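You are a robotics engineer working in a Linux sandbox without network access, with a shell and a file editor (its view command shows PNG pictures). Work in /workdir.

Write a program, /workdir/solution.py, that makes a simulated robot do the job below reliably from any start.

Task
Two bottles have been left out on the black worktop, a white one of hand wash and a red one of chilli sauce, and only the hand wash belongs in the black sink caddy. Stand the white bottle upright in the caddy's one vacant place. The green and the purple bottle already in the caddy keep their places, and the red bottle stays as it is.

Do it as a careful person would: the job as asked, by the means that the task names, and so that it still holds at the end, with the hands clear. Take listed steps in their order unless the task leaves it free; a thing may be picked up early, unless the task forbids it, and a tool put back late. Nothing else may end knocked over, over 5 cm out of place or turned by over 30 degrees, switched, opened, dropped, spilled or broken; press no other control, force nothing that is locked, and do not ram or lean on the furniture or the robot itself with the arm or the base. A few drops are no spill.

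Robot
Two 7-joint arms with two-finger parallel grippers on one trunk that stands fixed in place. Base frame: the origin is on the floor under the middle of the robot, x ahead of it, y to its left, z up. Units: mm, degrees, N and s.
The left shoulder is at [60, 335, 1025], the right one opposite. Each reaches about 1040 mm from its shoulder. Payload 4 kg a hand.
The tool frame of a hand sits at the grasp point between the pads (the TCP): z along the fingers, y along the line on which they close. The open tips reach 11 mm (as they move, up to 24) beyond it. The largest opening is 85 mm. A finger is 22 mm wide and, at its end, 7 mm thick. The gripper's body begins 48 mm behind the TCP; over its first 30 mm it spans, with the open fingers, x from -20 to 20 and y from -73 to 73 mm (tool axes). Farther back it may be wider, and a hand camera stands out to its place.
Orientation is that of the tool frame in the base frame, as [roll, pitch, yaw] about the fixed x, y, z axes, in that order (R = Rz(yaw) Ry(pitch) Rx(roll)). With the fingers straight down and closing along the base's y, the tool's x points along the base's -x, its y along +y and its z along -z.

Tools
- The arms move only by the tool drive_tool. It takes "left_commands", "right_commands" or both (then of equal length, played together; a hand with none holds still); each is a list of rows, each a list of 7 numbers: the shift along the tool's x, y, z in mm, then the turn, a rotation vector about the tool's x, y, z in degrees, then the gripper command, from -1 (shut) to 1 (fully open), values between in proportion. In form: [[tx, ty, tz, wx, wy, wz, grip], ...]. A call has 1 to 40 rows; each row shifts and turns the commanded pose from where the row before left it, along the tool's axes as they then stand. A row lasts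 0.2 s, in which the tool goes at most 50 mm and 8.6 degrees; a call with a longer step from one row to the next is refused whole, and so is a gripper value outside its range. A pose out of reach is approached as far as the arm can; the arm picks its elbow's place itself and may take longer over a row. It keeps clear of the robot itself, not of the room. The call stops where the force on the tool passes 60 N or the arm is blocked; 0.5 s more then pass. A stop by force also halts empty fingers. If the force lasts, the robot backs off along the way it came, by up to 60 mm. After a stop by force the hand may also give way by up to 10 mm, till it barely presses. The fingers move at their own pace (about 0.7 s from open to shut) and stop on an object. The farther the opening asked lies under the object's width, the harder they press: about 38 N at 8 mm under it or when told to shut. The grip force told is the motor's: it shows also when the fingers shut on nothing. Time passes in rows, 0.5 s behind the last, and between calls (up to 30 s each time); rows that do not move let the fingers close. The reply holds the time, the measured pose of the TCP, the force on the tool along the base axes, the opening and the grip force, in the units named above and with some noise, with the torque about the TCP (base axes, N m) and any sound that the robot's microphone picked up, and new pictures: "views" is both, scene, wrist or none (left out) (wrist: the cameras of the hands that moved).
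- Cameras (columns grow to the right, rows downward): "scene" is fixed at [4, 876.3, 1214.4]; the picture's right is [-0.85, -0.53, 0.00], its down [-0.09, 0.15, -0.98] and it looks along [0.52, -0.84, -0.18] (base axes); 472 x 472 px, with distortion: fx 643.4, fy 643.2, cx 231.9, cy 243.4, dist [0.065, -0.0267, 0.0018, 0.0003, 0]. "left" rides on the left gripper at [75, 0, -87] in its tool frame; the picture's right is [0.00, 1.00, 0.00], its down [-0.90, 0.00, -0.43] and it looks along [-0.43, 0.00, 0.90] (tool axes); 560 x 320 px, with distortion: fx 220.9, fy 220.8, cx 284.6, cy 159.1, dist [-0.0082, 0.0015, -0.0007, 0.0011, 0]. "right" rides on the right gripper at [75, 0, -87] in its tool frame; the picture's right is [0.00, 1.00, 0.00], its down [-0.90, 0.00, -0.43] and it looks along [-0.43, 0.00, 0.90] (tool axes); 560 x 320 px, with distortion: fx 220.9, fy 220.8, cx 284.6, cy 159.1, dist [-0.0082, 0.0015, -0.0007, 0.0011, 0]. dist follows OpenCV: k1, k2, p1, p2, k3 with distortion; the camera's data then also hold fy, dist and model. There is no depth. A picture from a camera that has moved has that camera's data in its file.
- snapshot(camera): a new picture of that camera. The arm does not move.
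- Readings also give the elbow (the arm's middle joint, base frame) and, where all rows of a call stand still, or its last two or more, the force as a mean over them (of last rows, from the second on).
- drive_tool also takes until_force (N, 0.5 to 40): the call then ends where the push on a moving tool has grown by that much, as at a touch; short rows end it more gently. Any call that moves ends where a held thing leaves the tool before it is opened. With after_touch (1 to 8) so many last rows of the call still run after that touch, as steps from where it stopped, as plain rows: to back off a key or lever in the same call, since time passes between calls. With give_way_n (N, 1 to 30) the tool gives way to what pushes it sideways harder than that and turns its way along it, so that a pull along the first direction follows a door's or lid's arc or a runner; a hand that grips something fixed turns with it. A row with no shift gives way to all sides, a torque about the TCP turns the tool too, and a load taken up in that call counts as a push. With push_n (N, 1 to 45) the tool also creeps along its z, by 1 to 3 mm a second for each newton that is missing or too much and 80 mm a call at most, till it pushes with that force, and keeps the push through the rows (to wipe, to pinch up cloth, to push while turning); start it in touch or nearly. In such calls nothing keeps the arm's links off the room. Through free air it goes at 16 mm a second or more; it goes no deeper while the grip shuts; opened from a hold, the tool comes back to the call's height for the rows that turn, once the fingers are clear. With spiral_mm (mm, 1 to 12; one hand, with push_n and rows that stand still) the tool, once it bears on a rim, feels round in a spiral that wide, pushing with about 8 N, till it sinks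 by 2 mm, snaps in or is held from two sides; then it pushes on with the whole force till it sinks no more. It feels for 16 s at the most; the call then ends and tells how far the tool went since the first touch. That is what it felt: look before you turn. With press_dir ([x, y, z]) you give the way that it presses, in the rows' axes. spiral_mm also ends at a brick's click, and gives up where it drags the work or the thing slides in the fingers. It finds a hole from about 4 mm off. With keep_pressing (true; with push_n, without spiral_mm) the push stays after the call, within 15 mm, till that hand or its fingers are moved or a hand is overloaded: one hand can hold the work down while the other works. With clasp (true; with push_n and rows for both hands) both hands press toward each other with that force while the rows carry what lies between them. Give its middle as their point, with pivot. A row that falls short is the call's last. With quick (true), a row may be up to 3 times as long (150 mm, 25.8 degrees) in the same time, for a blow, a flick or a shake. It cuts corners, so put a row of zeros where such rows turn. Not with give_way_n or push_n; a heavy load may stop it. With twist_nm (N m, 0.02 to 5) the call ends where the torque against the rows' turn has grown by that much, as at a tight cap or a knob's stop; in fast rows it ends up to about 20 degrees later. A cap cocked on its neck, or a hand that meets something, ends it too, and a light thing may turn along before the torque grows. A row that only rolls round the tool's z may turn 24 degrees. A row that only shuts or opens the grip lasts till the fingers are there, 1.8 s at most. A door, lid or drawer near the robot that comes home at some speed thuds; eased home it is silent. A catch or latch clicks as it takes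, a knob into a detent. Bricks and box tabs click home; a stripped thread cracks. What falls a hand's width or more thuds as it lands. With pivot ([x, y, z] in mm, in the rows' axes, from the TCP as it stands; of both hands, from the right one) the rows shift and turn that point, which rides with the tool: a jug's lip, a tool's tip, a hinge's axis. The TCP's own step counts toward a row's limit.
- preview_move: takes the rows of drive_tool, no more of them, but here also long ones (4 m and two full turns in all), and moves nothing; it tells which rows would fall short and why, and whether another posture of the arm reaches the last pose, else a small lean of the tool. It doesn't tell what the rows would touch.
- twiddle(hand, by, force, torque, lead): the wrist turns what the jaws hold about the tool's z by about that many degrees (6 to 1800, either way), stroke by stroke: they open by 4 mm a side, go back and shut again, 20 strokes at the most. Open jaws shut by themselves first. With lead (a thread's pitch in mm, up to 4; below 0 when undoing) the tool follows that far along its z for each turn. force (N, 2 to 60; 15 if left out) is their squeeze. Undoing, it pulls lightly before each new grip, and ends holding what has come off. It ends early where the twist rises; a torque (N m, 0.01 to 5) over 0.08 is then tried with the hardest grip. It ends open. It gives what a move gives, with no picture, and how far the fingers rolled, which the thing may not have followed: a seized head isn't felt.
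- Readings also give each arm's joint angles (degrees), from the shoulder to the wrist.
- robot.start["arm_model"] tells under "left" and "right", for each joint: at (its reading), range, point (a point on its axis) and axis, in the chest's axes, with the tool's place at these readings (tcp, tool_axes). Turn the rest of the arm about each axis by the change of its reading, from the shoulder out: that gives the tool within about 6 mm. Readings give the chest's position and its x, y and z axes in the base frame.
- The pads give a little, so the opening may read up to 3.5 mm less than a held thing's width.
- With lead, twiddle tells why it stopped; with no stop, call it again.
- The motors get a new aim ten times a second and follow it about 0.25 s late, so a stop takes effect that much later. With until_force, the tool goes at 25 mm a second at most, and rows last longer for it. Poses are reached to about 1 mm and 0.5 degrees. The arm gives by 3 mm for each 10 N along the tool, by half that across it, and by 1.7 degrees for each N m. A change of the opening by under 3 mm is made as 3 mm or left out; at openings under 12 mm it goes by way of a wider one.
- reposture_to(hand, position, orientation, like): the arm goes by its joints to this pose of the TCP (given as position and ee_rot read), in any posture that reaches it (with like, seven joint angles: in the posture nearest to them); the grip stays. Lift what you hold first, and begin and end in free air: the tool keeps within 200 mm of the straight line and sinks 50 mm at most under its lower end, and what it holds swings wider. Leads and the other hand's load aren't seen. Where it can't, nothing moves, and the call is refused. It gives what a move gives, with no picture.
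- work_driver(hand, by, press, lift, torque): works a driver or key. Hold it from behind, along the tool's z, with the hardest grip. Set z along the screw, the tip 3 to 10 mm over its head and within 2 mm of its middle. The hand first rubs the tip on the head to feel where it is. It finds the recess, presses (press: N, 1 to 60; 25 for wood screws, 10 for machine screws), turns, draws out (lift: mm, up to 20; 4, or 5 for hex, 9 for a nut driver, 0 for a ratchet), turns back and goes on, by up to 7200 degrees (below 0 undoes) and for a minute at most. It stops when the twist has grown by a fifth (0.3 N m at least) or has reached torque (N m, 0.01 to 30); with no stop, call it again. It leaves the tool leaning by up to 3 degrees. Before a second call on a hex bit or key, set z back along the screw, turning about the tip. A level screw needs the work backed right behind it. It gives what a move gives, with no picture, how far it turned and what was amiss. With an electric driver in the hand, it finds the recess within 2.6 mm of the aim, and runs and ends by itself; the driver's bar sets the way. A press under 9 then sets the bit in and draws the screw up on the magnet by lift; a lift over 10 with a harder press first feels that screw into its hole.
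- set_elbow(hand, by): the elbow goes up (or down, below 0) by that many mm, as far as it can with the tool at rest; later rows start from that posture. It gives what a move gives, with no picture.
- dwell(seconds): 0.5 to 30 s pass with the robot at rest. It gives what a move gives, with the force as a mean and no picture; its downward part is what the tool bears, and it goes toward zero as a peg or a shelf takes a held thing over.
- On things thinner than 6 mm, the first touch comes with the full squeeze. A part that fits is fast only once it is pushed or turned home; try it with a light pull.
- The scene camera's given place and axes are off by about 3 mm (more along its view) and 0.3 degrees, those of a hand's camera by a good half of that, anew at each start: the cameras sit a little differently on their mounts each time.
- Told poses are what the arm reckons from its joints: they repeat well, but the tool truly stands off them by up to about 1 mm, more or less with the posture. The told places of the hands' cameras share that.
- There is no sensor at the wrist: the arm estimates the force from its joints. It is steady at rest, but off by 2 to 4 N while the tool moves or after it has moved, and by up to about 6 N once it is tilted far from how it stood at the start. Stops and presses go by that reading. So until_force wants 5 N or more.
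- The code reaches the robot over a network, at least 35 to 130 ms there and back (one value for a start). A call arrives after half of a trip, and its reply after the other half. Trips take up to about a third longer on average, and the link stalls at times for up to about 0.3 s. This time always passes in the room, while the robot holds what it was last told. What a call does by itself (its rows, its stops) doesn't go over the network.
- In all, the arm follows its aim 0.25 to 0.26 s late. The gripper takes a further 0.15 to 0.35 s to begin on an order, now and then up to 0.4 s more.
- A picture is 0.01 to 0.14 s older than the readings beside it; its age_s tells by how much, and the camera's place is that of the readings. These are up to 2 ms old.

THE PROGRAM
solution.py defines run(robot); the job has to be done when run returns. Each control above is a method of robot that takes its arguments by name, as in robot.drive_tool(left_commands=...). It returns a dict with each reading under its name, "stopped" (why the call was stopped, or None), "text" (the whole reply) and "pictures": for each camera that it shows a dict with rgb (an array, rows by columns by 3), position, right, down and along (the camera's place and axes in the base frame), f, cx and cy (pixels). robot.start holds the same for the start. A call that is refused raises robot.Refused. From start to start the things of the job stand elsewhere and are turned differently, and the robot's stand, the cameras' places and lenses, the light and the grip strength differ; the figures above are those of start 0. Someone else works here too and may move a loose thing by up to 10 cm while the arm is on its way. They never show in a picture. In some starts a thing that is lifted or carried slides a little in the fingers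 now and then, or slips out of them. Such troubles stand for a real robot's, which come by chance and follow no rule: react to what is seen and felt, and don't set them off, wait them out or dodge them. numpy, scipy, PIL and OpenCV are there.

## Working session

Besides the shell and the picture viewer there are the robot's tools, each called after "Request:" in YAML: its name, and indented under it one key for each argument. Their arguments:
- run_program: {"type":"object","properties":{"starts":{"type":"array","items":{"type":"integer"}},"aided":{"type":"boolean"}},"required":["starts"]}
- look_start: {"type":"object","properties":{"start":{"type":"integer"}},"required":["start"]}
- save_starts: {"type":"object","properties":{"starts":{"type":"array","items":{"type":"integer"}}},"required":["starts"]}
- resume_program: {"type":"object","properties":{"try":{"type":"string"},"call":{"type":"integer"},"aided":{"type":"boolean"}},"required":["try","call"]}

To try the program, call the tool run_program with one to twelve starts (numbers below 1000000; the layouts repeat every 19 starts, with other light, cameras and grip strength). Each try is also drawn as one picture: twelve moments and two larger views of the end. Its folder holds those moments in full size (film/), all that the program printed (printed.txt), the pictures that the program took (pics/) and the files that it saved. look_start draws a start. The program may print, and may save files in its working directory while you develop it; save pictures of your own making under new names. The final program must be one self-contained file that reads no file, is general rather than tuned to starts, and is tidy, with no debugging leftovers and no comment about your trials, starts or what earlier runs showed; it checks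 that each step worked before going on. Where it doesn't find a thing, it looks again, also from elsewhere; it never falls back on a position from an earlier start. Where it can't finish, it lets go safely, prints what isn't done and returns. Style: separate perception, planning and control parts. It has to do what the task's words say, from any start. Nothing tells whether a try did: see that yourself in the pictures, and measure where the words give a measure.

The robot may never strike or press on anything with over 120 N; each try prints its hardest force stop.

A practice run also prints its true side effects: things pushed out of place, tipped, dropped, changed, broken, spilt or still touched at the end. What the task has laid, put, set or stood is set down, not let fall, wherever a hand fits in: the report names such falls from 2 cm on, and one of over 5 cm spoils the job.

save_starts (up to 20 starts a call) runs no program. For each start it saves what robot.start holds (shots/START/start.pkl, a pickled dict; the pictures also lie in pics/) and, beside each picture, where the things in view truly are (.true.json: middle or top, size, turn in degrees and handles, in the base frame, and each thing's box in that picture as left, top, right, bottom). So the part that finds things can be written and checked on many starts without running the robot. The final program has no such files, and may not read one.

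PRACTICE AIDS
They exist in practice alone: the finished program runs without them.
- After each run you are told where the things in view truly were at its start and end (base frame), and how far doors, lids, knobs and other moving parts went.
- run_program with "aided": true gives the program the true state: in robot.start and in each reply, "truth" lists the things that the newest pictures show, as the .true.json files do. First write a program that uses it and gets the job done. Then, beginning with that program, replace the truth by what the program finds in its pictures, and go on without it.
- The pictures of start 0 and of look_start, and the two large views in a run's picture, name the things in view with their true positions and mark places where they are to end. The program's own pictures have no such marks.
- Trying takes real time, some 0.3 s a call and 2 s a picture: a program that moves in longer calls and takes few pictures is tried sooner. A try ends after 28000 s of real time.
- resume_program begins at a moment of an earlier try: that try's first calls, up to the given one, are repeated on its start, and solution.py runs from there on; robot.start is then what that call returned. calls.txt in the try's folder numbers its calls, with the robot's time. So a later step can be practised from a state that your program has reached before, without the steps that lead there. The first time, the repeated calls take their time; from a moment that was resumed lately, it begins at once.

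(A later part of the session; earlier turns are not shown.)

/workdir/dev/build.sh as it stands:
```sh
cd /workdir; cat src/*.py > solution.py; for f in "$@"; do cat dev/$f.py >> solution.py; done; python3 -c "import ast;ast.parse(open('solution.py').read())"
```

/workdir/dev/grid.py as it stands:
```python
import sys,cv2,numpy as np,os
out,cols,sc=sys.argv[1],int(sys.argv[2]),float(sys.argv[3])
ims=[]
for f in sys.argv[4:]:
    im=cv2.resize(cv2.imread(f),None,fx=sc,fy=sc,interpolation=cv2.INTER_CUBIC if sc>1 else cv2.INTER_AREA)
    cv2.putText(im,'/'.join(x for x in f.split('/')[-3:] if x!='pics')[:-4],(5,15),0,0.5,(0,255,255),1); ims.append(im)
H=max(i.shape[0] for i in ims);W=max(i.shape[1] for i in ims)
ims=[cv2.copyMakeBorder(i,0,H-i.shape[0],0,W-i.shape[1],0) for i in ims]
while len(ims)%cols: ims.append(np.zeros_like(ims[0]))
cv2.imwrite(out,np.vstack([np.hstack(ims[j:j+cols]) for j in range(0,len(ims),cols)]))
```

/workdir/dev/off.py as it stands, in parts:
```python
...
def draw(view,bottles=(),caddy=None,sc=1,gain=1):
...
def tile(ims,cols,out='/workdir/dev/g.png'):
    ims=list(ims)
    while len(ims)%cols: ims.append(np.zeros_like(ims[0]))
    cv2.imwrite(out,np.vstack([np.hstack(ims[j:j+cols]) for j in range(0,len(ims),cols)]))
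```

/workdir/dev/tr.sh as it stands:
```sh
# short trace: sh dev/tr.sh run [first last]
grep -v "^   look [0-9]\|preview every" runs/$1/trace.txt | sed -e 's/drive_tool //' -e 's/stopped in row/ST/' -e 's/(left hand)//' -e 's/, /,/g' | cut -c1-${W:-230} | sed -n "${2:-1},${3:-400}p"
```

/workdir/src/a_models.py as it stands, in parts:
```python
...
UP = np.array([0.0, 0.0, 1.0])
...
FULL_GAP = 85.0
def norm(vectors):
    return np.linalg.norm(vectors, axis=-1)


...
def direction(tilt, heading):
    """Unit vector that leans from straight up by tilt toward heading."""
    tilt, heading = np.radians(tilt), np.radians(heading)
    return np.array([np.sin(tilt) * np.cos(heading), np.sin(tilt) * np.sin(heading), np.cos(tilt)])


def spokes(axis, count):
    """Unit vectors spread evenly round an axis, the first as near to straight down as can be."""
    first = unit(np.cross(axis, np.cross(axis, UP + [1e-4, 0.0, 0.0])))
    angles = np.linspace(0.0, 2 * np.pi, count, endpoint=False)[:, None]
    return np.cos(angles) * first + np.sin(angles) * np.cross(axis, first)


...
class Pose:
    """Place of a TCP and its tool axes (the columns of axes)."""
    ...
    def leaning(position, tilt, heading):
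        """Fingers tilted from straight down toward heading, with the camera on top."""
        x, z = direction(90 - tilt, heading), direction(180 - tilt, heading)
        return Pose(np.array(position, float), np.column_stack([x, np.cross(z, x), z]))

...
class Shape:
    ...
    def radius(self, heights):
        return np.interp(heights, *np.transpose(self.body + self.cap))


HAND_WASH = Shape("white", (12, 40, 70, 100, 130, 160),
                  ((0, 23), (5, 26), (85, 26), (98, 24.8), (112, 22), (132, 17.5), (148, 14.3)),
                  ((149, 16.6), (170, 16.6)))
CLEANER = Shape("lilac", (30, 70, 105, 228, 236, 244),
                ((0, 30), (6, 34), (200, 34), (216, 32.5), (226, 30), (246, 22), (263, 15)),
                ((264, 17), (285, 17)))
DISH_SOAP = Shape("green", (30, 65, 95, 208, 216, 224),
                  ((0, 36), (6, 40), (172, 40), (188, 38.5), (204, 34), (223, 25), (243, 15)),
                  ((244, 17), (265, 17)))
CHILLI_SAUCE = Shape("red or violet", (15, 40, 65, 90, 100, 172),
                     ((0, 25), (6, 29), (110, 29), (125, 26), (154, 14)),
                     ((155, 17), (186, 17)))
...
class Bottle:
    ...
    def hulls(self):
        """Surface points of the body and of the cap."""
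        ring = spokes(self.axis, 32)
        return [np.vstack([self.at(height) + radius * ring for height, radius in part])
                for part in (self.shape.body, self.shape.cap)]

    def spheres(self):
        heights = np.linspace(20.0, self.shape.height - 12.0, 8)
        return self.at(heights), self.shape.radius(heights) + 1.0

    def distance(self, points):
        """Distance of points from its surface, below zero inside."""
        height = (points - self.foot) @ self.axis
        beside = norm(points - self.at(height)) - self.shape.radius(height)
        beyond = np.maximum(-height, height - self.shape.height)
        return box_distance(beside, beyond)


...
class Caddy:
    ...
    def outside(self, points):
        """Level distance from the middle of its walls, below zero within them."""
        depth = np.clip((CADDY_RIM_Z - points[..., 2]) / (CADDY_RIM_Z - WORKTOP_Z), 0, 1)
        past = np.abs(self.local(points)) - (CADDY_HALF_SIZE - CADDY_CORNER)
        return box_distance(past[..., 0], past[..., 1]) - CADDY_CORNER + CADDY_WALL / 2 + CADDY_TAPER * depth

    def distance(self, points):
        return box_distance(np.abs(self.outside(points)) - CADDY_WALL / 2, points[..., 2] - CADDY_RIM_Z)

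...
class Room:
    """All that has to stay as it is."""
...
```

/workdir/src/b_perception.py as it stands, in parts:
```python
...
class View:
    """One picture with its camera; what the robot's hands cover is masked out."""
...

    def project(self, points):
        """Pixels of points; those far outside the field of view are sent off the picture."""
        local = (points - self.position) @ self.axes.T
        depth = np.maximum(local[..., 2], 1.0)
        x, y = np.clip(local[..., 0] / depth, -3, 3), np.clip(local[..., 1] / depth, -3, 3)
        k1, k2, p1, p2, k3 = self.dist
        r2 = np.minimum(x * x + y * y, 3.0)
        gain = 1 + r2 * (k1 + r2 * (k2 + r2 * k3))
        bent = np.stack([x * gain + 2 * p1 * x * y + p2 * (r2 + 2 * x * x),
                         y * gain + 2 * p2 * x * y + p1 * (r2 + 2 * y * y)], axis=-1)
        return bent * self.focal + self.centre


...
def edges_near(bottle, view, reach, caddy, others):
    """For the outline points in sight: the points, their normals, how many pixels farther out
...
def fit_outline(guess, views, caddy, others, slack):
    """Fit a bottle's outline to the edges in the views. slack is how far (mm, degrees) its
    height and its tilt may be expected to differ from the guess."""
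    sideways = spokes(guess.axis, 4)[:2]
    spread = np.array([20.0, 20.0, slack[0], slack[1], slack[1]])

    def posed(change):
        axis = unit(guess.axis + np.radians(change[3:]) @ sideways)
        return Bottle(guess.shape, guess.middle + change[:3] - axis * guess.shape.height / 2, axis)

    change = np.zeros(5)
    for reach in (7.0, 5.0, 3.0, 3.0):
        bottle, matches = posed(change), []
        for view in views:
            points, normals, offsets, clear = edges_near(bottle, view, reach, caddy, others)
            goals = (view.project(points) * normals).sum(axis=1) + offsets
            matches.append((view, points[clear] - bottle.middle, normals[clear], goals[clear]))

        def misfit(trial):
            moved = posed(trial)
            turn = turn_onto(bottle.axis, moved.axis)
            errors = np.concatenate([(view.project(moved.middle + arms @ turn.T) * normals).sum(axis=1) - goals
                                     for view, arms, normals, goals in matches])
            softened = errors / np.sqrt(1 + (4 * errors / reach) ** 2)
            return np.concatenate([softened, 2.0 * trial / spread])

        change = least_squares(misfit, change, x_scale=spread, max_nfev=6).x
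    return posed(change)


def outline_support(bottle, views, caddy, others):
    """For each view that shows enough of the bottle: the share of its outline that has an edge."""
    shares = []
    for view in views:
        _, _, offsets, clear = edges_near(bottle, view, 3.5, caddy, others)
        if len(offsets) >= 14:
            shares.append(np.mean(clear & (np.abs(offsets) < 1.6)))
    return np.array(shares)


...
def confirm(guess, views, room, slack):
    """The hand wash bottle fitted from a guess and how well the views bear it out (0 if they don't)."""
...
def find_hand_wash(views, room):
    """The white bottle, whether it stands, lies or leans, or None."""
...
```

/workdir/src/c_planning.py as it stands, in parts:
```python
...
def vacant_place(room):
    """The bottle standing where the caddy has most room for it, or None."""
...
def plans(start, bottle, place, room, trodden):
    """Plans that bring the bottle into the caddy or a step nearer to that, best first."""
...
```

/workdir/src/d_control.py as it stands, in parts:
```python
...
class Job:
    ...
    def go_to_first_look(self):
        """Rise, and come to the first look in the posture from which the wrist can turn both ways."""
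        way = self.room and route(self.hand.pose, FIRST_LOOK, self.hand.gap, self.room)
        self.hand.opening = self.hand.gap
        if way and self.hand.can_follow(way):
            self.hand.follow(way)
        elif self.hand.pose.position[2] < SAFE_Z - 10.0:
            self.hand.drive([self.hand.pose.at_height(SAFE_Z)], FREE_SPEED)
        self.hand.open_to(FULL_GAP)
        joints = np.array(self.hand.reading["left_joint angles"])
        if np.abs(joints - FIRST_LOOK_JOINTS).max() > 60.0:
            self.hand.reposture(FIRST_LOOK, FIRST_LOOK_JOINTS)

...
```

View /workdir/runs/011_start1/film.png

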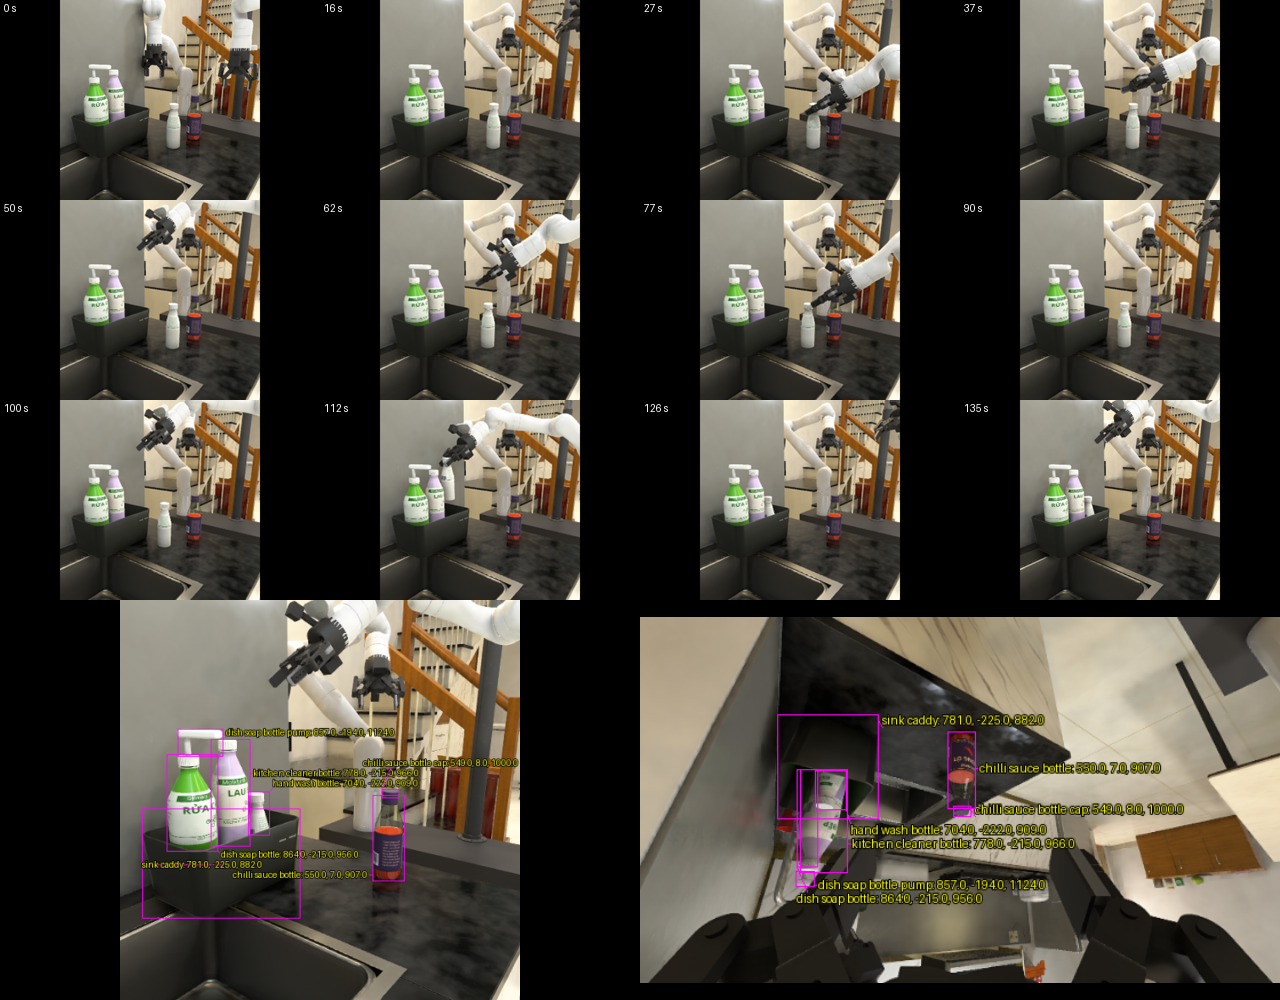

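```bash
cd /workdir && sh dev/tr.sh 011_start1 | grep -v find_ | sed -n 24,52p | cut -c1-200
```

```text
   choose_plan [0.0s] -> Plan(h 151.0 goal B(mid [706.0,-220.4,909.0] tilt 0.0 az 0) grasp P([678.0,-18.0,971.0] z [0.14,-0.81,-0.57] x [0.1,-0.56,0.82]) place P([706.0,-220.0,975.0] z [0.81,-0.14,-0.
55.0 left [669.8,29.6,1006.0] [-179.8,-54.9,-80.1] gap 58.1 Fz -1.6 q [-24,63,-72,73,13,44,61] el [396,491,1221] ([672.0,-18.0,905.0],0) 
   look_again [0.2s] -> (B(mid [672.7,-19.6,905.0] tilt 0.0 az 0),P([673.0,-20.0,971.0] z [0.14,-0.81,-0.57] x [0.1,-0.56,0.82]))
57.0 left [673.0,-19.3,970.5] [-179.8,-54.9,-80.2] gap 58.1 Fz 0.3 q [-18,66,-70,72,16,39,59] el [420,459,1200] ([672.0,-18.0,905.0],0) 
   look_again [0.2s] -> (B(mid [672.8,-20.1,905.0] tilt 0.0 az 0),P([673.0,-20.0,971.0] z [0.14,-0.81,-0.57] x [0.1,-0.56,0.82]))
60.1 left [672.5,-18.5,970.8] [-179.8,-55.1,-80.2] gap 32.3 Fz -0.5 q [-19,66,-70,73,15,39,59] el [420,461,1199] ([673.0,-17.0,905.0],0) 
62.0 left [680.6,-66.8,1069.6] [179.8,-54.8,-63.6] gap 0.0 Fz -0.9 q [-10,48,-59,75,12,28,36] el [366,392,1307] ([679.0,-36.0,905.0],0) ST 6 : the held thing left the tool; the comman
64.6 left [420.0,150.6,1229.8] [-179.9,-45.4,-9.8] gap 0.0 Fz -3.2 q [-28,-25,-39,101,-14,53,-1] el [-102,253,1405] ([679.0,-36.0,905.0],0) 
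66.2 left [419.8,150.3,1229.7] [179.9,-45.0,-9.8] gap 85.1 Fz -2.7 q [-28,-24,-39,101,-14,53,-2] el [-100,254,1406] ([679.0,-36.0,905.0],0) 
67.3 left [420.2,149.8,1230.2] [180.0,-45.0,-10.3] gap 85.1 Fz -3.6 q [-27,-24,-39,101,-14,53,-1] el [-100,255,1407] ([679.0,-36.0,905.0],0) 
70.0 left [560.6,40.8,1229.9] [-179.9,-55.0,-24.9] gap 85.1 Fz -3.1 q [-86,-8,-108,94,-13,29,7] el [42,268,1441] ([679.0,-36.0,905.0],0) 
72.3 left [649.3,-187.9,1188.7] [-179.9,-50.1,-24.9] gap 85.1 Fz -2.7 q [-113,-43,-123,49,-34,51,-2] el [161,56,1328] ([679.0,-36.0,905.0],0) 
   vacant_place [0.0s] -> B(mid [706.4,-220.1,909.0] tilt 0.0 az 0)
   choose_plan [0.0s] -> Plan(h 151.0 goal B(mid [706.4,-220.1,909.0] tilt 0.0 az 0) grasp P([684.0,-37.0,971.0] z [0.14,-0.81,-0.57] x [0.1,-0.56,0.82]) place P([706.0,-220.0,975.0] z [0.81,-0.14,-0.
77.5 left [675.7,10.9,1006.6] [179.6,-55.0,-79.8] gap 58.3 Fz 0.0 q [-172,-45,-173,72,-66,67,107] el [351,271,1323] ([679.0,-36.0,905.0],0) 
   look_again [0.2s] -> (B(mid [679.5,-37.7,905.0] tilt 0.0 az 0),P([679.0,-38.0,971.0] z [0.14,-0.81,-0.57] x [0.1,-0.56,0.82]))
80.2 left [679.9,-36.5,971.0] [-179.7,-54.8,-80.4] gap 58.3 Fz -0.7 q [-160,-50,-158,71,-78,70,110] el [357,203,1295] ([679.0,-36.0,905.0],0) 
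   look_again [0.2s] -> (B(mid [679.3,-38.1,905.0] tilt 0.0 az 0),P([679.0,-38.0,971.0] z [0.14,-0.81,-0.57] x [0.1,-0.56,0.82]))
82.2 left [679.7,-36.8,971.2] [-179.8,-54.8,-80.4] gap 32.8 Fz -0.5 q [-160,-50,-158,71,-78,70,110] el [357,203,1295] ([680.0,-36.0,905.0],0) 
83.9 left [684.2,-70.3,1070.5] [-179.6,-55.1,-67.0] gap 0.0 Fz -0.5 q [-144,-42,-140,73,-85,65,92] el [281,149,1334] ([683.0,-50.0,905.0],1) ST 6 : the held thing left the tool; the comman
87.8 left [419.6,150.4,1229.8] [179.7,-45.3,-9.8] gap 0.0 Fz -3.7 q [-45,-32,-41,101,-32,59,16] el [-104,177,1381] ([682.0,-50.0,905.0],0) 
89.7 left [419.9,150.0,1230.2] [179.8,-45.2,-9.8] gap 85.1 Fz -3.8 q [-45,-32,-41,101,-32,59,15] el [-103,176,1381] ([682.0,-50.0,905.0],0) 
93.8 reposture_to left [420.0,150.6,1230.1] [180.0,-44.8,-9.9] gap 85.1 Fz -2.9 q [29,-15,-10,101,22,55,-36] el [-35,390,1430] ([682.0,-50.0,905.0],0) 
94.8 left [419.8,150.0,1230.2] [180.0,-45.2,-9.9] gap 85.1 Fz -2.4 q [29,-16,-10,102,22,55,-36] el [-37,390,1430] ([682.0,-50.0,905.0],0) 
96.8 left [560.0,39.1,1229.7] [-179.8,-55.1,-25.3] gap 85.1 Fz -3.0 q [30,2,-5,95,15,29,-18] el [76,327,1445] ([682.0,-50.0,905.0],0) 
99.1 left [645.5,-182.3,1189.3] [-179.8,-49.8,-25.3] gap 85.1 Fz -1.1 q [46,35,-5,52,27,49,-33] el [232,160,1369] ([682.0,-50.0,905.0],0) 
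   vacant_place [0.0s] -> B(mid [706.0,-220.5,909.0] tilt 0.0 az 0)
   choose_plan [0.0s] -> Plan(h 151.0 goal B(mid [706.0,-220.5,909.0] tilt 0.0 az 0) grasp P([687.0,-51.0,971.0] z [0.28,-0.77,-0.57] x [0.2,-0.54,0.82]) place P([706.0,-220.0,975.0] z [0.81,-0.14,-0.
103.7 left [669.9,-6.0,1005.1] [179.9,-55.2,-69.8] gap 58.3 Fz -0.5 q [-22,60,-70,82,22,28,42] el [390,474,1243] ([682.0,-50.0,905.0],0) 
```

```bash
cd /workdir && python3 - <<'E'
s=open('src/d_control.py').read()
s=s.replace("        self.hand.opening = self.hand.gap\n","        self.hand.opening = min(self.hand.gap, FULL_GAP)\n")
s=s.replace("FIRST_LOOK_JOINTS).max() > 60.0","FIRST_LOOK_JOINTS).max() > 25.0")
open('src/d_control.py','w').write(s)
E
sed -i 's/^SEED=.*/SEED=1; SHARE=(0.4,0.7); TILT=(35,42)/' dev/drop.py; sh dev/build.sh hook drop
```

```text
(no output)
```

Request:
run_program:
  starts: [0,2,4,5,6,7]
  aided: true

```text
start 0: the program ran to its end; ended at 84 s after 62 calls; force stops 0; side effects: none; picture: runs/012_start0/film.png
truly, at the start (base frame, mm): hand wash bottle middle [776.0, 86.0, 905.0], turned -100.0 degrees; chilli sauce bottle cap middle [599.0, 159.0, 1000.0], turned to -0.0 degrees (shut 0.0, open 150.0); chilli sauce bottle middle [600.0, 158.0, 907.0], turned -90.0 degrees
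truly, at the end (base frame, mm): hand wash bottle middle [749.0, -170.0, 909.0], turned -131.0 degrees; dish soap bottle pump middle [907.0, -144.0, 1124.0], slid to -0.0 (shut 0.0, open 16.0); kitchen cleaner bottle middle [828.0, -165.0, 966.0], turned -160.0 degrees; dish soap bottle middle [914.0, -165.0, 956.0], turned -160.0 degrees; chilli sauce bottle cap middle [599.0, 159.0, 1000.0], turned to -0.0 degrees (shut 0.0, open 150.0); sink caddy middle [831.0, -175.0, 882.0], turned -90.0 degrees; chilli sauce bottle middle [600.0, 158.0, 907.0], turned -90.0 degrees
truly, parts that move: chilli sauce bottle cap turns from 0 (shut) to 150 (open) degrees: -0 at the start, -0 to -0 on the way, -0 at the end; dish soap bottle pump slides from 0 (shut) to 16 (open) mm: -0 at the start, -0 to -0 on the way, -0 at the end; sink tap lever turns from 0 (shut) to 50 (open) degrees: 0 at the start, 0 to 0 on the way, 0 at the end
Looking again: the bottle slipped out of the fingers.
Done: the hand wash stands in the caddy.

start 2: the program ran to its end; ended at 61 s after 35 calls; force stops 0; side effects: none; picture: runs/012_start2/film.png
truly, at the start (base frame, mm): hand wash bottle middle [735.0, 44.0, 905.0], turned 118.0 degrees; chilli sauce bottle cap middle [549.0, 181.0, 1000.0], turned to -0.0 degrees (shut 0.0, open 150.0); chilli sauce bottle middle [550.0, 180.0, 907.0], turned -90.0 degrees; kitchen cleaner bottle middle [778.0, -165.0, 966.0], turned -160.0 degrees; sink caddy middle [781.0, -175.0, 882.0], turned -90.0 degrees; dish soap bottle pump middle [857.0, -144.0, 1124.0], slid to -0.0 (shut 0.0, open 16.0)
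truly, at the end (base frame, mm): hand wash bottle middle [696.0, -172.0, 893.0], turned 72.0 degrees; dish soap bottle pump middle [857.0, -144.0, 1124.0], slid to -0.0 (shut 0.0, open 16.0); kitchen cleaner bottle middle [778.0, -166.0, 966.0], turned -160.0 degrees; dish soap bottle middle [864.0, -165.0, 956.0], turned -160.0 degrees; sink caddy middle [781.0, -175.0, 882.0], turned -90.0 degrees; chilli sauce bottle cap middle [549.0, 181.0, 1000.0], turned to -0.0 degrees (shut 0.0, open 150.0)
truly, parts that move: chilli sauce bottle cap turns from 0 (shut) to 150 (open) degrees: -0 at the start, -0 to -0 on the way, -0 at the end; dish soap bottle pump slides from 0 (shut) to 16 (open) mm: -0 at the start, -0 to -0 on the way, -0 at the end; sink tap lever turns from 0 (shut) to 50 (open) degrees: 0 at the start, 0 to 0 on the way, 0 at the end
Looking again: the bottle slipped out of the fingers.
Not done: the hand wash doesn't stand in the caddy, because the hand can't get at the white bottle where it is.

start 4: the program ran to its end; ended at 79 s after 40 calls; force stops 0; side effects: none; picture: runs/012_start4/film.png
truly, at the start (base frame, mm): hand wash bottle middle [768.0, -1.0, 905.0], turned 80.0 degrees; chilli sauce bottle cap middle [599.0, 74.0, 1000.0], turned to -0.0 degrees (shut 0.0, open 150.0); chilli sauce bottle middle [600.0, 73.0, 907.0], turned -90.0 degrees; kitchen cleaner bottle middle [828.0, -215.0, 966.0], turned -160.0 degrees; sink caddy middle [831.0, -225.0, 882.0], turned -90.0 degrees; dish soap bottle pump middle [907.0, -194.0, 1124.0], slid to -0.0 (shut 0.0, open 16.0)
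truly, at the end (base frame, mm): hand wash bottle middle [736.0, -222.0, 893.0], turned 92.0 degrees; chilli sauce bottle cap middle [599.0, 74.0, 1000.0], turned to -0.0 degrees (shut 0.0, open 150.0); chilli sauce bottle middle [600.0, 73.0, 907.0], turned -90.0 degrees; dish soap bottle pump middle [906.0, -194.0, 1124.0], slid to -0.0 (shut 0.0, open 16.0); kitchen cleaner bottle middle [828.0, -216.0, 966.0], turned -160.0 degrees; dish soap bottle middle [914.0, -215.0, 956.0], turned -159.0 degrees
truly, parts that move: chilli sauce bottle cap turns from 0 (shut) to 150 (open) degrees: -0 at the start, -0 to -0 on the way, -0 at the end; dish soap bottle pump slides from 0 (shut) to 16 (open) mm: -0 at the start, -0 to -0 on the way, -0 at the end
Looking again: the bottle slipped out of the fingers.
Not done: the hand wash doesn't stand in the caddy, because the hand can't get at the white bottle where it is.

start 5: the program ran to its end; ended at 136 s after 117 calls; force stops 0; side effects: none; picture: runs/012_start5/film.png
truly, at the start (base frame, mm): hand wash bottle middle [618.0, 5.0, 905.0], turned 42.0 degrees; chilli sauce bottle cap middle [544.0, 220.0, 1000.0], turned to -0.0 degrees (shut 0.0, open 150.0); chilli sauce bottle middle [545.0, 219.0, 907.0], turned -90.0 degrees; kitchen cleaner bottle middle [728.0, -165.0, 966.0], turned -160.0 degrees; sink caddy middle [731.0, -175.0, 882.0], turned -90.0 degrees; dish soap bottle pump middle [807.0, -144.0, 1124.0], slid to -0.0 (shut 0.0, open 16.0); dish soap bottle middle [814.0, -165.0, 956.0], turned -160.0 degrees
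truly, at the end (base frame, mm): hand wash bottle middle [652.0, -172.0, 909.0], turned 25.0 degrees; dish soap bottle pump middle [806.0, -144.0, 1124.0], slid to -0.0 (shut 0.0, open 16.0); kitchen cleaner bottle middle [728.0, -166.0, 966.0], turned -159.0 degrees; dish soap bottle middle [814.0, -165.0, 956.0], turned -160.0 degrees; sink caddy middle [731.0, -176.0, 882.0], turned -90.0 degrees; chilli sauce bottle cap middle [544.0, 220.0, 1000.0], turned to -0.0 degrees (shut 0.0, open 150.0)
truly, parts that move: chilli sauce bottle cap turns from 0 (shut) to 150 (open) degrees: -0 at the start, -0 to -0 on the way, -0 at the end; dish soap bottle pump slides from 0 (shut) to 16 (open) mm: -0 at the start, -0 to -0 on the way, -0 at the end; sink tap lever turns from 0 (shut) to 50 (open) degrees: 0 at the start, 0 to 0 on the way, 0 at the end
Looking again: the bottle slipped out of the fingers.
Looking again: the white bottle isn't where it was.
Looking again: the white bottle isn't where it was.
Looking again: the white bottle isn't where it was.
Done: the hand wash stands in the caddy.

start 6: the program ran to its end; ended at 86 s after 61 calls; force stops 0; side effects: none; picture: runs/012_start6/film.png
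truly, at the start (base frame, mm): hand wash bottle middle [679.0, -47.0, 905.0], turned 102.0 degrees; chilli sauce bottle cap middle [583.0, 170.0, 1000.0], turned to -0.0 degrees (shut 0.0, open 150.0); chilli sauce bottle middle [584.0, 169.0, 907.0], turned -90.0 degrees; kitchen cleaner bottle middle [728.0, -215.0, 966.0], turned -160.0 degrees; dish soap bottle pump middle [807.0, -194.0, 1124.0], slid to -0.0 (shut 0.0, open 16.0); sink caddy middle [731.0, -225.0, 882.0], turned -90.0 degrees; dish soap bottle middle [814.0, -215.0, 956.0], turned -160.0 degrees
truly, at the end (base frame, mm): hand wash bottle middle [654.0, -220.0, 909.0], turned 134.0 degrees; dish soap bottle pump middle [807.0, -194.0, 1124.0], slid to -0.0 (shut 0.0, open 16.0); kitchen cleaner bottle middle [728.0, -215.0, 966.0], turned -160.0 degrees; dish soap bottle middle [814.0, -215.0, 956.0], turned -160.0 degrees; sink caddy middle [731.0, -225.0, 882.0], turned -90.0 degrees; chilli sauce bottle cap middle [583.0, 170.0, 1000.0], turned to -0.0 degrees (shut 0.0, open 150.0)
truly, parts that move: chilli sauce bottle cap turns from 0 (shut) to 150 (open) degrees: -0 at the start, -0 to -0 on the way, -0 at the end; dish soap bottle pump slides from 0 (shut) to 16 (open) mm: -0 at the start, -0 to -0 on the way, -0 at the end; sink tap lever turns from 0 (shut) to 50 (open) degrees: 0 at the start, 0 to 0 on the way, 0 at the end
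Looking again: the bottle slipped out of the fingers.
Done: the hand wash stands in the caddy.

start 7: the program ran to its end; ended at 52 s after 34 calls; force stops 0; side effects: none; picture: runs/012_start7/film.png
truly, at the start (base frame, mm): hand wash bottle middle [747.0, 43.0, 905.0], turned -76.0 degrees; chilli sauce bottle cap middle [730.0, 220.0, 1000.0], turned to -0.0 degrees (shut 0.0, open 150.0); chilli sauce bottle middle [731.0, 219.0, 907.0], turned -90.0 degrees
truly, at the end (base frame, mm): hand wash bottle middle [652.0, -100.0, 846.0], turned 145.0 degrees; dish soap bottle pump middle [907.0, -144.0, 1124.0], slid to -0.0 (shut 0.0, open 16.0); kitchen cleaner bottle middle [828.0, -165.0, 966.0], turned -160.0 degrees; dish soap bottle middle [914.0, -165.0, 956.0], turned -160.0 degrees; sink caddy middle [831.0, -175.0, 882.0], turned -90.0 degrees; chilli sauce bottle cap middle [730.0, 220.0, 1000.0], turned to -0.0 degrees (shut 0.0, open 150.0)
truly, parts that move: chilli sauce bottle cap turns from 0 (shut) to 150 (open) degrees: -0 at the start, -0 to -0 on the way, -0 at the end; dish soap bottle pump slides from 0 (shut) to 16 (open) mm: -0 at the start, -0 to -0 on the way, -0 at the end
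Looking again: the bottle slipped out of the fingers.
Not done: the hand wash doesn't stand in the caddy, because the hand can't get at the white bottle where it is.
```

```bash
cd /workdir && for s in 2 4 7; do echo == $s; sh dev/tr.sh 012_start$s | sed -n '/DROP/,$p' | grep -v "find_caddy\|find_sauce\| left \[" | cut -c1-260 | head -8;  tail -1 runs/012_start$s/trace.txt | grep -o '(\[.*'; done; echo == 5;  sh dev/tr.sh 012_start5 | sed -n '/DROP/,$p' | grep -v "find_caddy\|find_sauce\|vacant\|gap 8[45]" | cut -c1-260 | head -40; python3 dev/grid.py dev/g.png 2 1 $(for s in 2 4 5 7; do ls runs/012_start$s/pics/*left.png | sed -n 9p; done)
```

```text
== 2
   DROP share 0.60 tilt 40 az 190
   find_hand_wash [10.8s] -> B(mid [697.6,-171.4,890.3] tilt 52.6 az 77)
   vacant_place [0.0s] -> B(mid [701.6,-169.7,909.0] tilt 0.0 az 0)
([696.0, -172.0, 893.0], 53) 
== 4
   DROP share 0.47 tilt 40 az 184
   find_hand_wash [10.4s] -> None
   vacant_place [0.0s] -> B(mid [753.8,-219.6,909.0] tilt 0.0 az 0)
   find_hand_wash [13.0s] -> B(mid [738.1,-221.1,891.7] tilt 52.3 az 107)
   vacant_place [0.0s] -> B(mid [753.1,-219.4,909.0] tilt 0.0 az 0)
([736.0, -222.0, 893.0], 53) 
== 7
   DROP share 0.60 tilt 39 az 123
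   find_hand_wash [3.0s] -> B(mid [653.5,-100.5,845.5] tilt 90.5 az -124)
   vacant_place [0.0s] -> B(mid [752.7,-170.2,909.0] tilt 0.0 az 0)
([652.0, -100.0, 846.0], 90) 
== 5
   DROP share 0.68 tilt 37 az 243
35.4 left [639.4,-83.1,1134.6] [77.4,-82.5,85.9] gap 0.0 Fz 1.5 q [95,75,96,109,14,-32,-96] el [40,-78,1128] ([634.0,-221.0,909.0],0) the held thing left the tool (test)
41.1 left [419.3,150.3,1228.4] [179.5,-45.4,-9.5] gap 0.0 Fz 1.3 q [144,31,145,104,-27,57,13] el [-106,187,1385] ([634.0,-221.0,909.0],0) 
   find_hand_wash [0.5s] -> B(mid [641.4,-222.5,907.4] tilt 2.5 az -70)
   choose_plan [0.0s] -> Plan(h 151.0 goal B(mid [657.0,-169.6,909.0] tilt 0.0 az 0) grasp P([642.0,-225.0,975.0] z [0.53,-0.63,-0.57] x [0.37,-0.44,0.82]) place P([657.0,-170.0,975.0] z [0.82,0.0,-0.57] x [0.57,0.0,0.82]) carry [
58.9 left [609.6,-188.7,1007.8] [-179.9,-55.2,-50.0] gap 58.0 Fz 0.9 q [29,37,-17,89,33,1,-20] el [284,210,1360] ([634.0,-221.0,909.0],0) 
   look_again [0.2s] -> (B(mid [641.4,-226.1,909.0] tilt 0.0 az 0),P([641.0,-226.0,975.0] z [0.53,-0.63,-0.57] x [0.37,-0.44,0.82]))
60.7 left [641.2,-225.5,975.2] [180.0,-54.8,-50.0] gap 58.0 Fz 1.5 q [32,45,-17,79,33,3,-20] el [317,179,1322] ([634.0,-221.0,909.0],0) 
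62.5 left [610.1,-188.1,1010.1] [-179.9,-55.0,-50.4] gap 58.0 Fz 0.5 q [28,38,-19,88,33,2,-19] el [288,216,1360] ([634.0,-221.0,909.0],0) 
65.5 left [419.3,149.0,1229.9] [179.8,-45.3,-10.0] gap 58.0 Fz 0.4 q [38,-16,-4,102,26,56,-40] el [-26,404,1430] ([634.0,-221.0,909.0],0) 
   find_hand_wash [0.5s] -> B(mid [641.7,-222.6,907.3] tilt 2.5 az -69)
   choose_plan [0.0s] -> Plan(h 151.0 goal B(mid [657.3,-168.7,909.0] tilt 0.0 az 0) grasp P([643.0,-225.0,975.0] z [0.53,-0.63,-0.57] x [0.37,-0.44,0.82]) place P([657.0,-169.0,975.0] z [0.82,0.0,-0.57] x [0.57,0.0,0.82]) carry [
75.5 left [610.3,-188.8,1009.0] [179.9,-55.1,-50.1] gap 58.0 Fz 1.3 q [29,38,-18,88,23,1,-10] el [286,213,1360] ([634.0,-221.0,909.0],0) 
   look_again [0.2s] -> (B(mid [641.4,-226.2,909.0] tilt 0.0 az 0),P([641.0,-226.0,975.0] z [0.53,-0.63,-0.57] x [0.37,-0.44,0.82]))
77.2 left [641.8,-225.9,974.6] [179.9,-55.2,-50.1] gap 58.0 Fz 2.1 q [32,45,-16,80,23,2,-10] el [316,178,1322] ([634.0,-221.0,909.0],0) 
78.9 left [609.2,-188.2,1010.1] [179.9,-54.9,-50.1] gap 58.0 Fz -2.5 q [29,37,-18,88,22,2,-10] el [285,213,1361] ([634.0,-221.0,909.0],0) 
82.4 left [418.5,147.3,1231.1] [-179.6,-45.0,-10.0] gap 58.0 Fz 2.5 q [54,-15,6,102,33,60,-46] el [0,423,1431] ([634.0,-221.0,909.0],0) 
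   find_hand_wash [0.5s] -> B(mid [642.0,-224.1,907.4] tilt 1.7 az -85)
   choose_plan [0.0s] -> Plan(h 151.0 goal B(mid [657.1,-169.6,909.0] tilt 0.0 az 0) grasp P([642.0,-226.0,975.0] z [0.53,-0.63,-0.57] x [0.37,-0.44,0.82]) place P([657.0,-170.0,975.0] z [0.82,0.0,-0.57] x [0.57,0.0,0.82]) carry [
91.8 left [611.1,-187.6,1010.3] [-179.7,-55.0,-50.0] gap 58.0 Fz -1.1 q [30,37,-16,88,10,1,2] el [282,210,1361] ([634.0,-221.0,909.0],0) 
   look_again [0.2s] -> (B(mid [641.1,-225.4,909.0] tilt 0.0 az 0),P([641.0,-225.0,975.0] z [0.53,-0.63,-0.57] x [0.37,-0.44,0.82]))
93.5 left [640.7,-226.7,974.4] [-179.8,-55.0,-50.0] gap 58.0 Fz 1.4 q [33,45,-14,80,10,2,2] el [312,173,1323] ([634.0,-221.0,909.0],0) 
95.2 left [610.1,-186.7,1009.8] [179.6,-55.1,-49.8] gap 58.0 Fz 1.5 q [28,37,-18,89,11,1,2] el [286,214,1361] ([634.0,-221.0,909.0],0) 
98.0 left [420.7,149.8,1229.9] [179.7,-44.8,-10.3] gap 58.0 Fz -0.9 q [64,-16,13,102,35,60,-48] el [13,438,1429] ([634.0,-221.0,909.0],0) 
   find_hand_wash [0.5s] -> B(mid [638.9,-218.0,907.5] tilt 0.6 az 132)
   choose_plan [0.0s] -> Plan(h 151.0 goal B(mid [656.5,-169.0,909.0] tilt 0.0 az 0) grasp P([638.0,-217.0,975.0] z [0.63,-0.53,-0.57] x [0.44,-0.37,0.82]) place P([657.0,-169.0,975.0] z [0.82,-0.0,-0.57] x [0.57,-0.0,0.82]) carry
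108.4 left [600.1,-186.3,1009.0] [179.7,-55.3,-39.9] gap 58.0 Fz 1.2 q [52,35,11,92,39,-2,-46] el [212,143,1370] ([634.0,-221.0,909.0],0) 
   look_again [0.2s] -> (B(mid [635.5,-218.1,909.0] tilt 0.0 az 0),P([635.0,-218.0,975.0] z [0.63,-0.53,-0.57] x [0.44,-0.37,0.82]))
110.0 left [637.0,-216.9,973.6] [179.9,-54.7,-40.0] gap 58.0 Fz 1.9 q [49,43,7,82,39,1,-45] el [253,118,1333] ([634.0,-221.0,909.0],0) 
   look_again [0.2s] -> (B(mid [636.6,-219.1,909.0] tilt 0.0 az 0),P([637.0,-219.0,975.0] z [0.63,-0.53,-0.57] x [0.44,-0.37,0.82]))
111.0 left [635.5,-219.5,976.2] [-179.3,-54.8,-40.2] gap 58.0 Fz -0.1 q [50,43,8,82,39,1,-46] el [247,113,1333] ([634.0,-221.0,909.0],0) 
112.7 left [635.7,-219.3,975.5] [-179.3,-54.8,-40.2] gap 32.8 Fz 1.0 q [50,43,8,82,38,1,-46] el [247,113,1333] ([634.0,-221.0,909.0],0) 
116.0 left [656.2,-168.5,1135.3] [-179.5,-54.9,-0.7] gap 32.8 Fz -2.0 q [59,44,9,49,43,58,-68] el [215,84,1329] ([655.0,-170.0,1069.0],0) 
   find_held [0.3s] -> B(mid [659.2,-167.1,1065.1] tilt 0.9 az -174)
118.4 left [652.7,-171.1,1009.4] [-179.4,-54.9,-0.9] gap 32.8 Fz -1.5 q [63,48,15,64,49,44,-85] el [210,52,1303] ([651.0,-172.0,943.0],0) 
121.3 left [653.2,-171.2,975.8] [-179.6,-54.9,-0.7] gap 32.8 Fz 1.5 q [64,51,17,67,50,41,-89] el [209,40,1290] ([652.0,-173.0,909.0],0) ST 11 : the force on the tool changed by as muc
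122.4 left [653.2,-171.2,975.8] [-179.6,-54.9,-0.7] gap 58.0 Fz 1.8 q [64,51,17,67,50,41,-89] el [210,40,1290] ([652.0,-172.0,909.0],0) 
123.8 left [604.0,-171.2,1010.7] [-179.7,-54.9,-0.7] gap 58.0 Fz 2.8 q [69,45,18,72,51,44,-90] el [174,54,1321] ([652.0,-172.0,909.0],0) 
126.5 left [418.8,149.0,1231.0] [-179.8,-44.7,-9.9] gap 58.0 Fz 0.5 q [68,-16,15,102,37,63,-50] el [21,440,1429] ([652.0,-172.0,909.0],0) 
   find_hand_wash [0.4s] -> B(mid [656.7,-169.9,907.4] tilt 1.0 az 112)
```

View /workdir/dev/g.png

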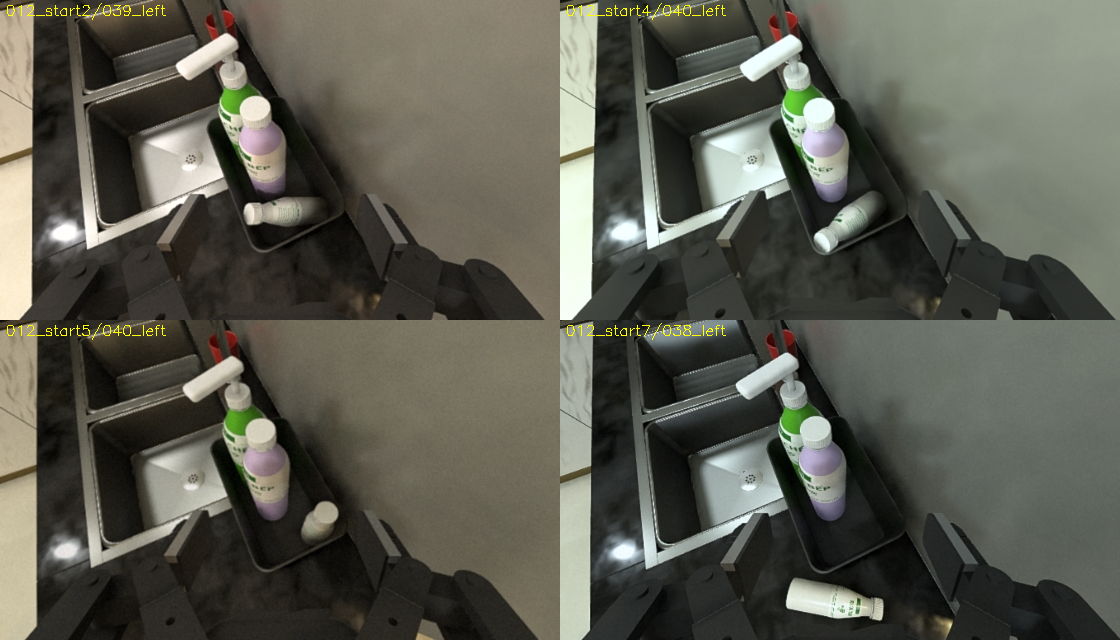

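```bash
cd /workdir && cat > dev/t3.py <<'E'
exec(open('dev/off.py').read())
import collections
from multiprocessing import Pool
def mk(rng):
    cx=rng.choice([731,781,831]); cy=rng.choice([-175,-225])
    B=lambda s,x,y,z:Bottle(s,np.array([x,y,z],float),UP)
    return Room(Caddy(np.array([cx,cy],float),0.),B(CLEANER,cx-3,cy+10,824),B(DISH_SOAP,cx+83,cy+10,824),B(CHILLI_SAUCE,cx-rng.uniform(100,290),cy+rng.uniform(230,400),820)),cx,cy
def state(seed):
    rng=np.random.default_rng(seed); kind=['in','out','lying','stand'][seed%4]
    while True:
        room,cx,cy=mk(rng); az=rng.uniform(0,360)
        if kind=='in': f=np.array([cx+rng.uniform(-110,-20),cy+rng.uniform(-60,60),824])
        else: f=np.array([cx+rng.uniform(-260,-20),cy+rng.uniform(-70,260),820])
        if (room.caddy.outside(f)<0)!=(kind=='in'): continue
        def at(t): return Bottle(HAND_WASH,f+UP*25*np.sin(np.radians(t)),direction(t,az))
        free=lambda b:room.distance(np.vstack(b.hulls()+[b.at(np.arange(10,140,5.))[:,None].__add__(HAND_WASH.radius(np.arange(10,140,5.))[:,None,None]*spokes(b.axis,16)).reshape(-1,3)])).min()>0
        if kind=='stand':
            if free(at(0)) and room.distance(f+100*UP)<70: return kind,room,at(0)
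            continue
        if kind=='lying':
            b=at(90)
            if free(b) and b.at(170)[0]<cx+20: return kind,room,b
            continue
        if not free(at(0)): continue
        t=0
        while t<90 and free(at(t+1)): t+=1
        if 22<t<80: return kind,room,at(t)
def test(seed):
    kind,room,b=state(seed); place=vacant_place(room); t=time.time()
    start=Pose.leaning(np.append(room.cleaner.foot[:2]+[-130,25],1190),50,-25)
    p=next(plans(start,b,place,room,[room.caddy.centre+[-70,220]]),None)
    res='none' if p is None else ('caddy' if p.goal is place else 'stood' if p.goal.tilt<5 else 'laid')+f' h{p.hold.height:.0f}'
    return seed,kind,res,time.time()-t,(b.middle-[*room.caddy.centre,820]).round().tolist(),round(b.tilt),round(np.degrees(np.arctan2(b.axis[1],b.axis[0])))
if __name__=='__main__':
    with Pool() as P: R=P.map(test,range(int(sys.argv[1])),1)
    for k in ['in','out','lying','stand']:
        print(k,dict(collections.Counter(r[2] for r in R if r[1]==k)),'max t %.1f'%max(r[3] for r in R if r[1]==k))
    for r in [r for r in R if r[2]=='none'][:int(sys.argv[2]) if len(sys.argv)>2 else 0]: print(r[0],r[1],*r[4:])
E
nproc; OMP_NUM_THREADS=1 python3 dev/t3.py 120
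```

```text
2
in {'none': 16, 'caddy h151': 14} max t 0.2
out {'caddy h151': 9, 'stood h72': 19, 'none': 2} max t 0.2
lying {'stood h72': 19, 'laid h72': 6, 'stood h151': 4, 'none': 1} max t 0.7
stand {'caddy h151': 30} max t 0.0
```

```bash
cd /workdir && cat > dev/t2.py <<'E'
exec(open('dev/off.py').read())
L=pickle.load(open('runs/012_start5/log.pkl','rb'))
V=[View(e['pic'],e['hands']) for e in L]
print([(i,e['side'][0],e['by'][:6],e['t']) for i,e in enumerate(L)][8:24])
B=lambda s,x,y,z:Bottle(s,np.array([x,y,z],float),UP)
room=Room(Caddy(np.array([735,-173.]),0),B(CLEANER,732,-163,824),B(DISH_SOAP,818,-163,824),None)
ims=[]
for i,g in ((12,(642,-225)),(14,(641.4,-226))):
    b=B(HAND_WASH,*g,824)
    s,sup=confirm(b,V[i:i+2],room,(2.,2.))
    print(s.foot,s.tilt,sup,outline_support(s,V[i:i+2],room.caddy,room.bottles),(room.distance(s.spheres()[0])-s.spheres()[1]).min())
    ims+=[draw(v,[s],gain=1.5) for v in V[i:i+2]]
s=find_hand_wash(V[8:12],room); print(s.foot,s.tilt)
ims+=[draw(v,[s],gain=1.5) for v in V[8:12]]
tile(ims,2)
E
python3 dev/t2.py
```

```text
[(8, 'l', 'look_f', 51.2), (9, 'l', 'look_f', 52.8), (10, 'l', 'look_f', 55.4), (11, 'r', 'survey', 55.4), (12, 'l', 'look_a', 58.9), (13, 'r', 'look_a', 58.9), (14, 'l', 'look_a', 60.7), (15, 'r', 'look_a', 60.7), (16, 'l', 'look_f', 67.6), (17, 'l', 'look_f', 69.3), (18, 'l', 'look_f', 71.9), (19, 'r', 'survey', 71.9), (20, 'l', 'look_a', 75.5), (21, 'r', 'look_a', 75.5), (22, 'l', 'look_a', 77.2), (23, 'r', 'look_a', 77.2)]
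[ 644.34568292 -223.41108329  823.47608176] 1.42938579188729 1.372093023255814 [0.37209302 1.        ] -5.727878240726746
[ 646.27742212 -226.85618094  823.95108177] 1.3136338916423016 0.0 [0.32142857] -8.563403023238571
[ 639.8444885  -218.96828148  822.54810888] 0.6534734328107131
```

View /workdir/dev/g.png

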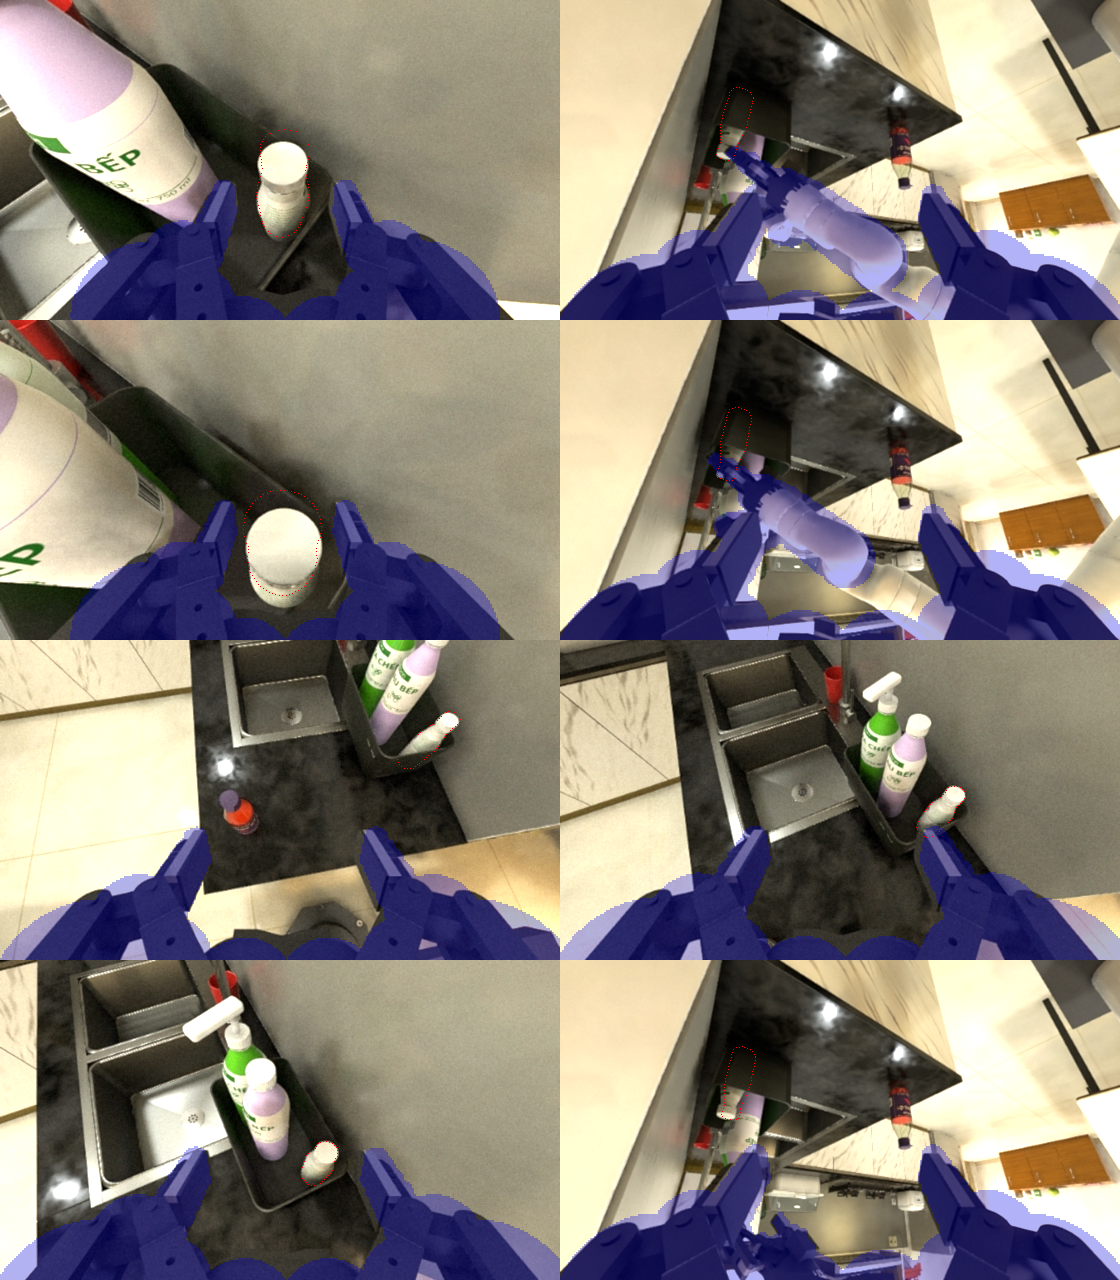

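```bash
cd /workdir && python3 - <<'E'
s=open('src/b_perception.py').read()
s=s.replace('''    def project(self, points):
        """Pixels of points;''','''    def zoom(self, bottle):
        """How many times larger than at arm's length a bottle near the camera shows."""
        return max(1.0, 330.0 / norm(bottle.at(np.array([0.0, bottle.shape.height])) - self.position).min())

    def project(self, points):
        """Pixels of points;''')
s=s.replace('''            points, normals, offsets, clear = edges_near(bottle, view, reach, caddy, others)
            goals = (view.project(points) * normals).sum(axis=1) + offsets
            matches.append((view, points[clear] - bottle.middle, normals[clear], goals[clear]))
''','''            points, normals, offsets, clear = edges_near(bottle, view, reach * view.zoom(bottle), caddy, others)
            goals = (view.project(points) * normals).sum(axis=1) + offsets
            matches.append((view, points[clear] - bottle.middle, normals[clear], goals[clear]))
        reaches = np.concatenate([np.full(len(goals), reach * view.zoom(bottle)) for view, _, _, goals in matches])
''')
s=s.replace("np.sqrt(1 + (4 * errors / reach) ** 2)","np.sqrt(1 + (4 * errors / reaches) ** 2)")
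s=s.replace('''        _, _, offsets, clear = edges_near(bottle, view, 3.5, caddy, others)
        if len(offsets) >= 14:
            shares.append(np.mean(clear & (np.abs(offsets) < 1.6)))''','''        tolerance = 1.6 * np.sqrt(view.zoom(bottle))
        _, _, offsets, clear = edges_near(bottle, view, 2.2 * tolerance, caddy, others)
        if len(offsets) >= 14:
            shares.append(np.mean(clear & (np.abs(offsets) < tolerance)))''')
open('src/b_perception.py','w').write(s)
E
python3 dev/t2.py
```

```text
[(8, 'l', 'look_f', 51.2), (9, 'l', 'look_f', 52.8), (10, 'l', 'look_f', 55.4), (11, 'r', 'survey', 55.4), (12, 'l', 'look_a', 58.9), (13, 'r', 'look_a', 58.9), (14, 'l', 'look_a', 60.7), (15, 'r', 'look_a', 60.7), (16, 'l', 'look_f', 67.6), (17, 'l', 'look_f', 69.3), (18, 'l', 'look_f', 71.9), (19, 'r', 'survey', 71.9), (20, 'l', 'look_a', 75.5), (21, 'r', 'look_a', 75.5), (22, 'l', 'look_a', 77.2), (23, 'r', 'look_a', 77.2)]
[ 638.71839091 -221.01644828  822.01359726] 1.225957144709072 0.8701298701298701 [0.87012987] -2.7612968518275416
[ 639.59213505 -221.07966684  819.35977864] 0.7042852104659235 0.9259259259259259 [0.92592593] -3.274043108284733
[ 639.83835817 -218.96022108  822.55248797] 0.6589087083399134
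```

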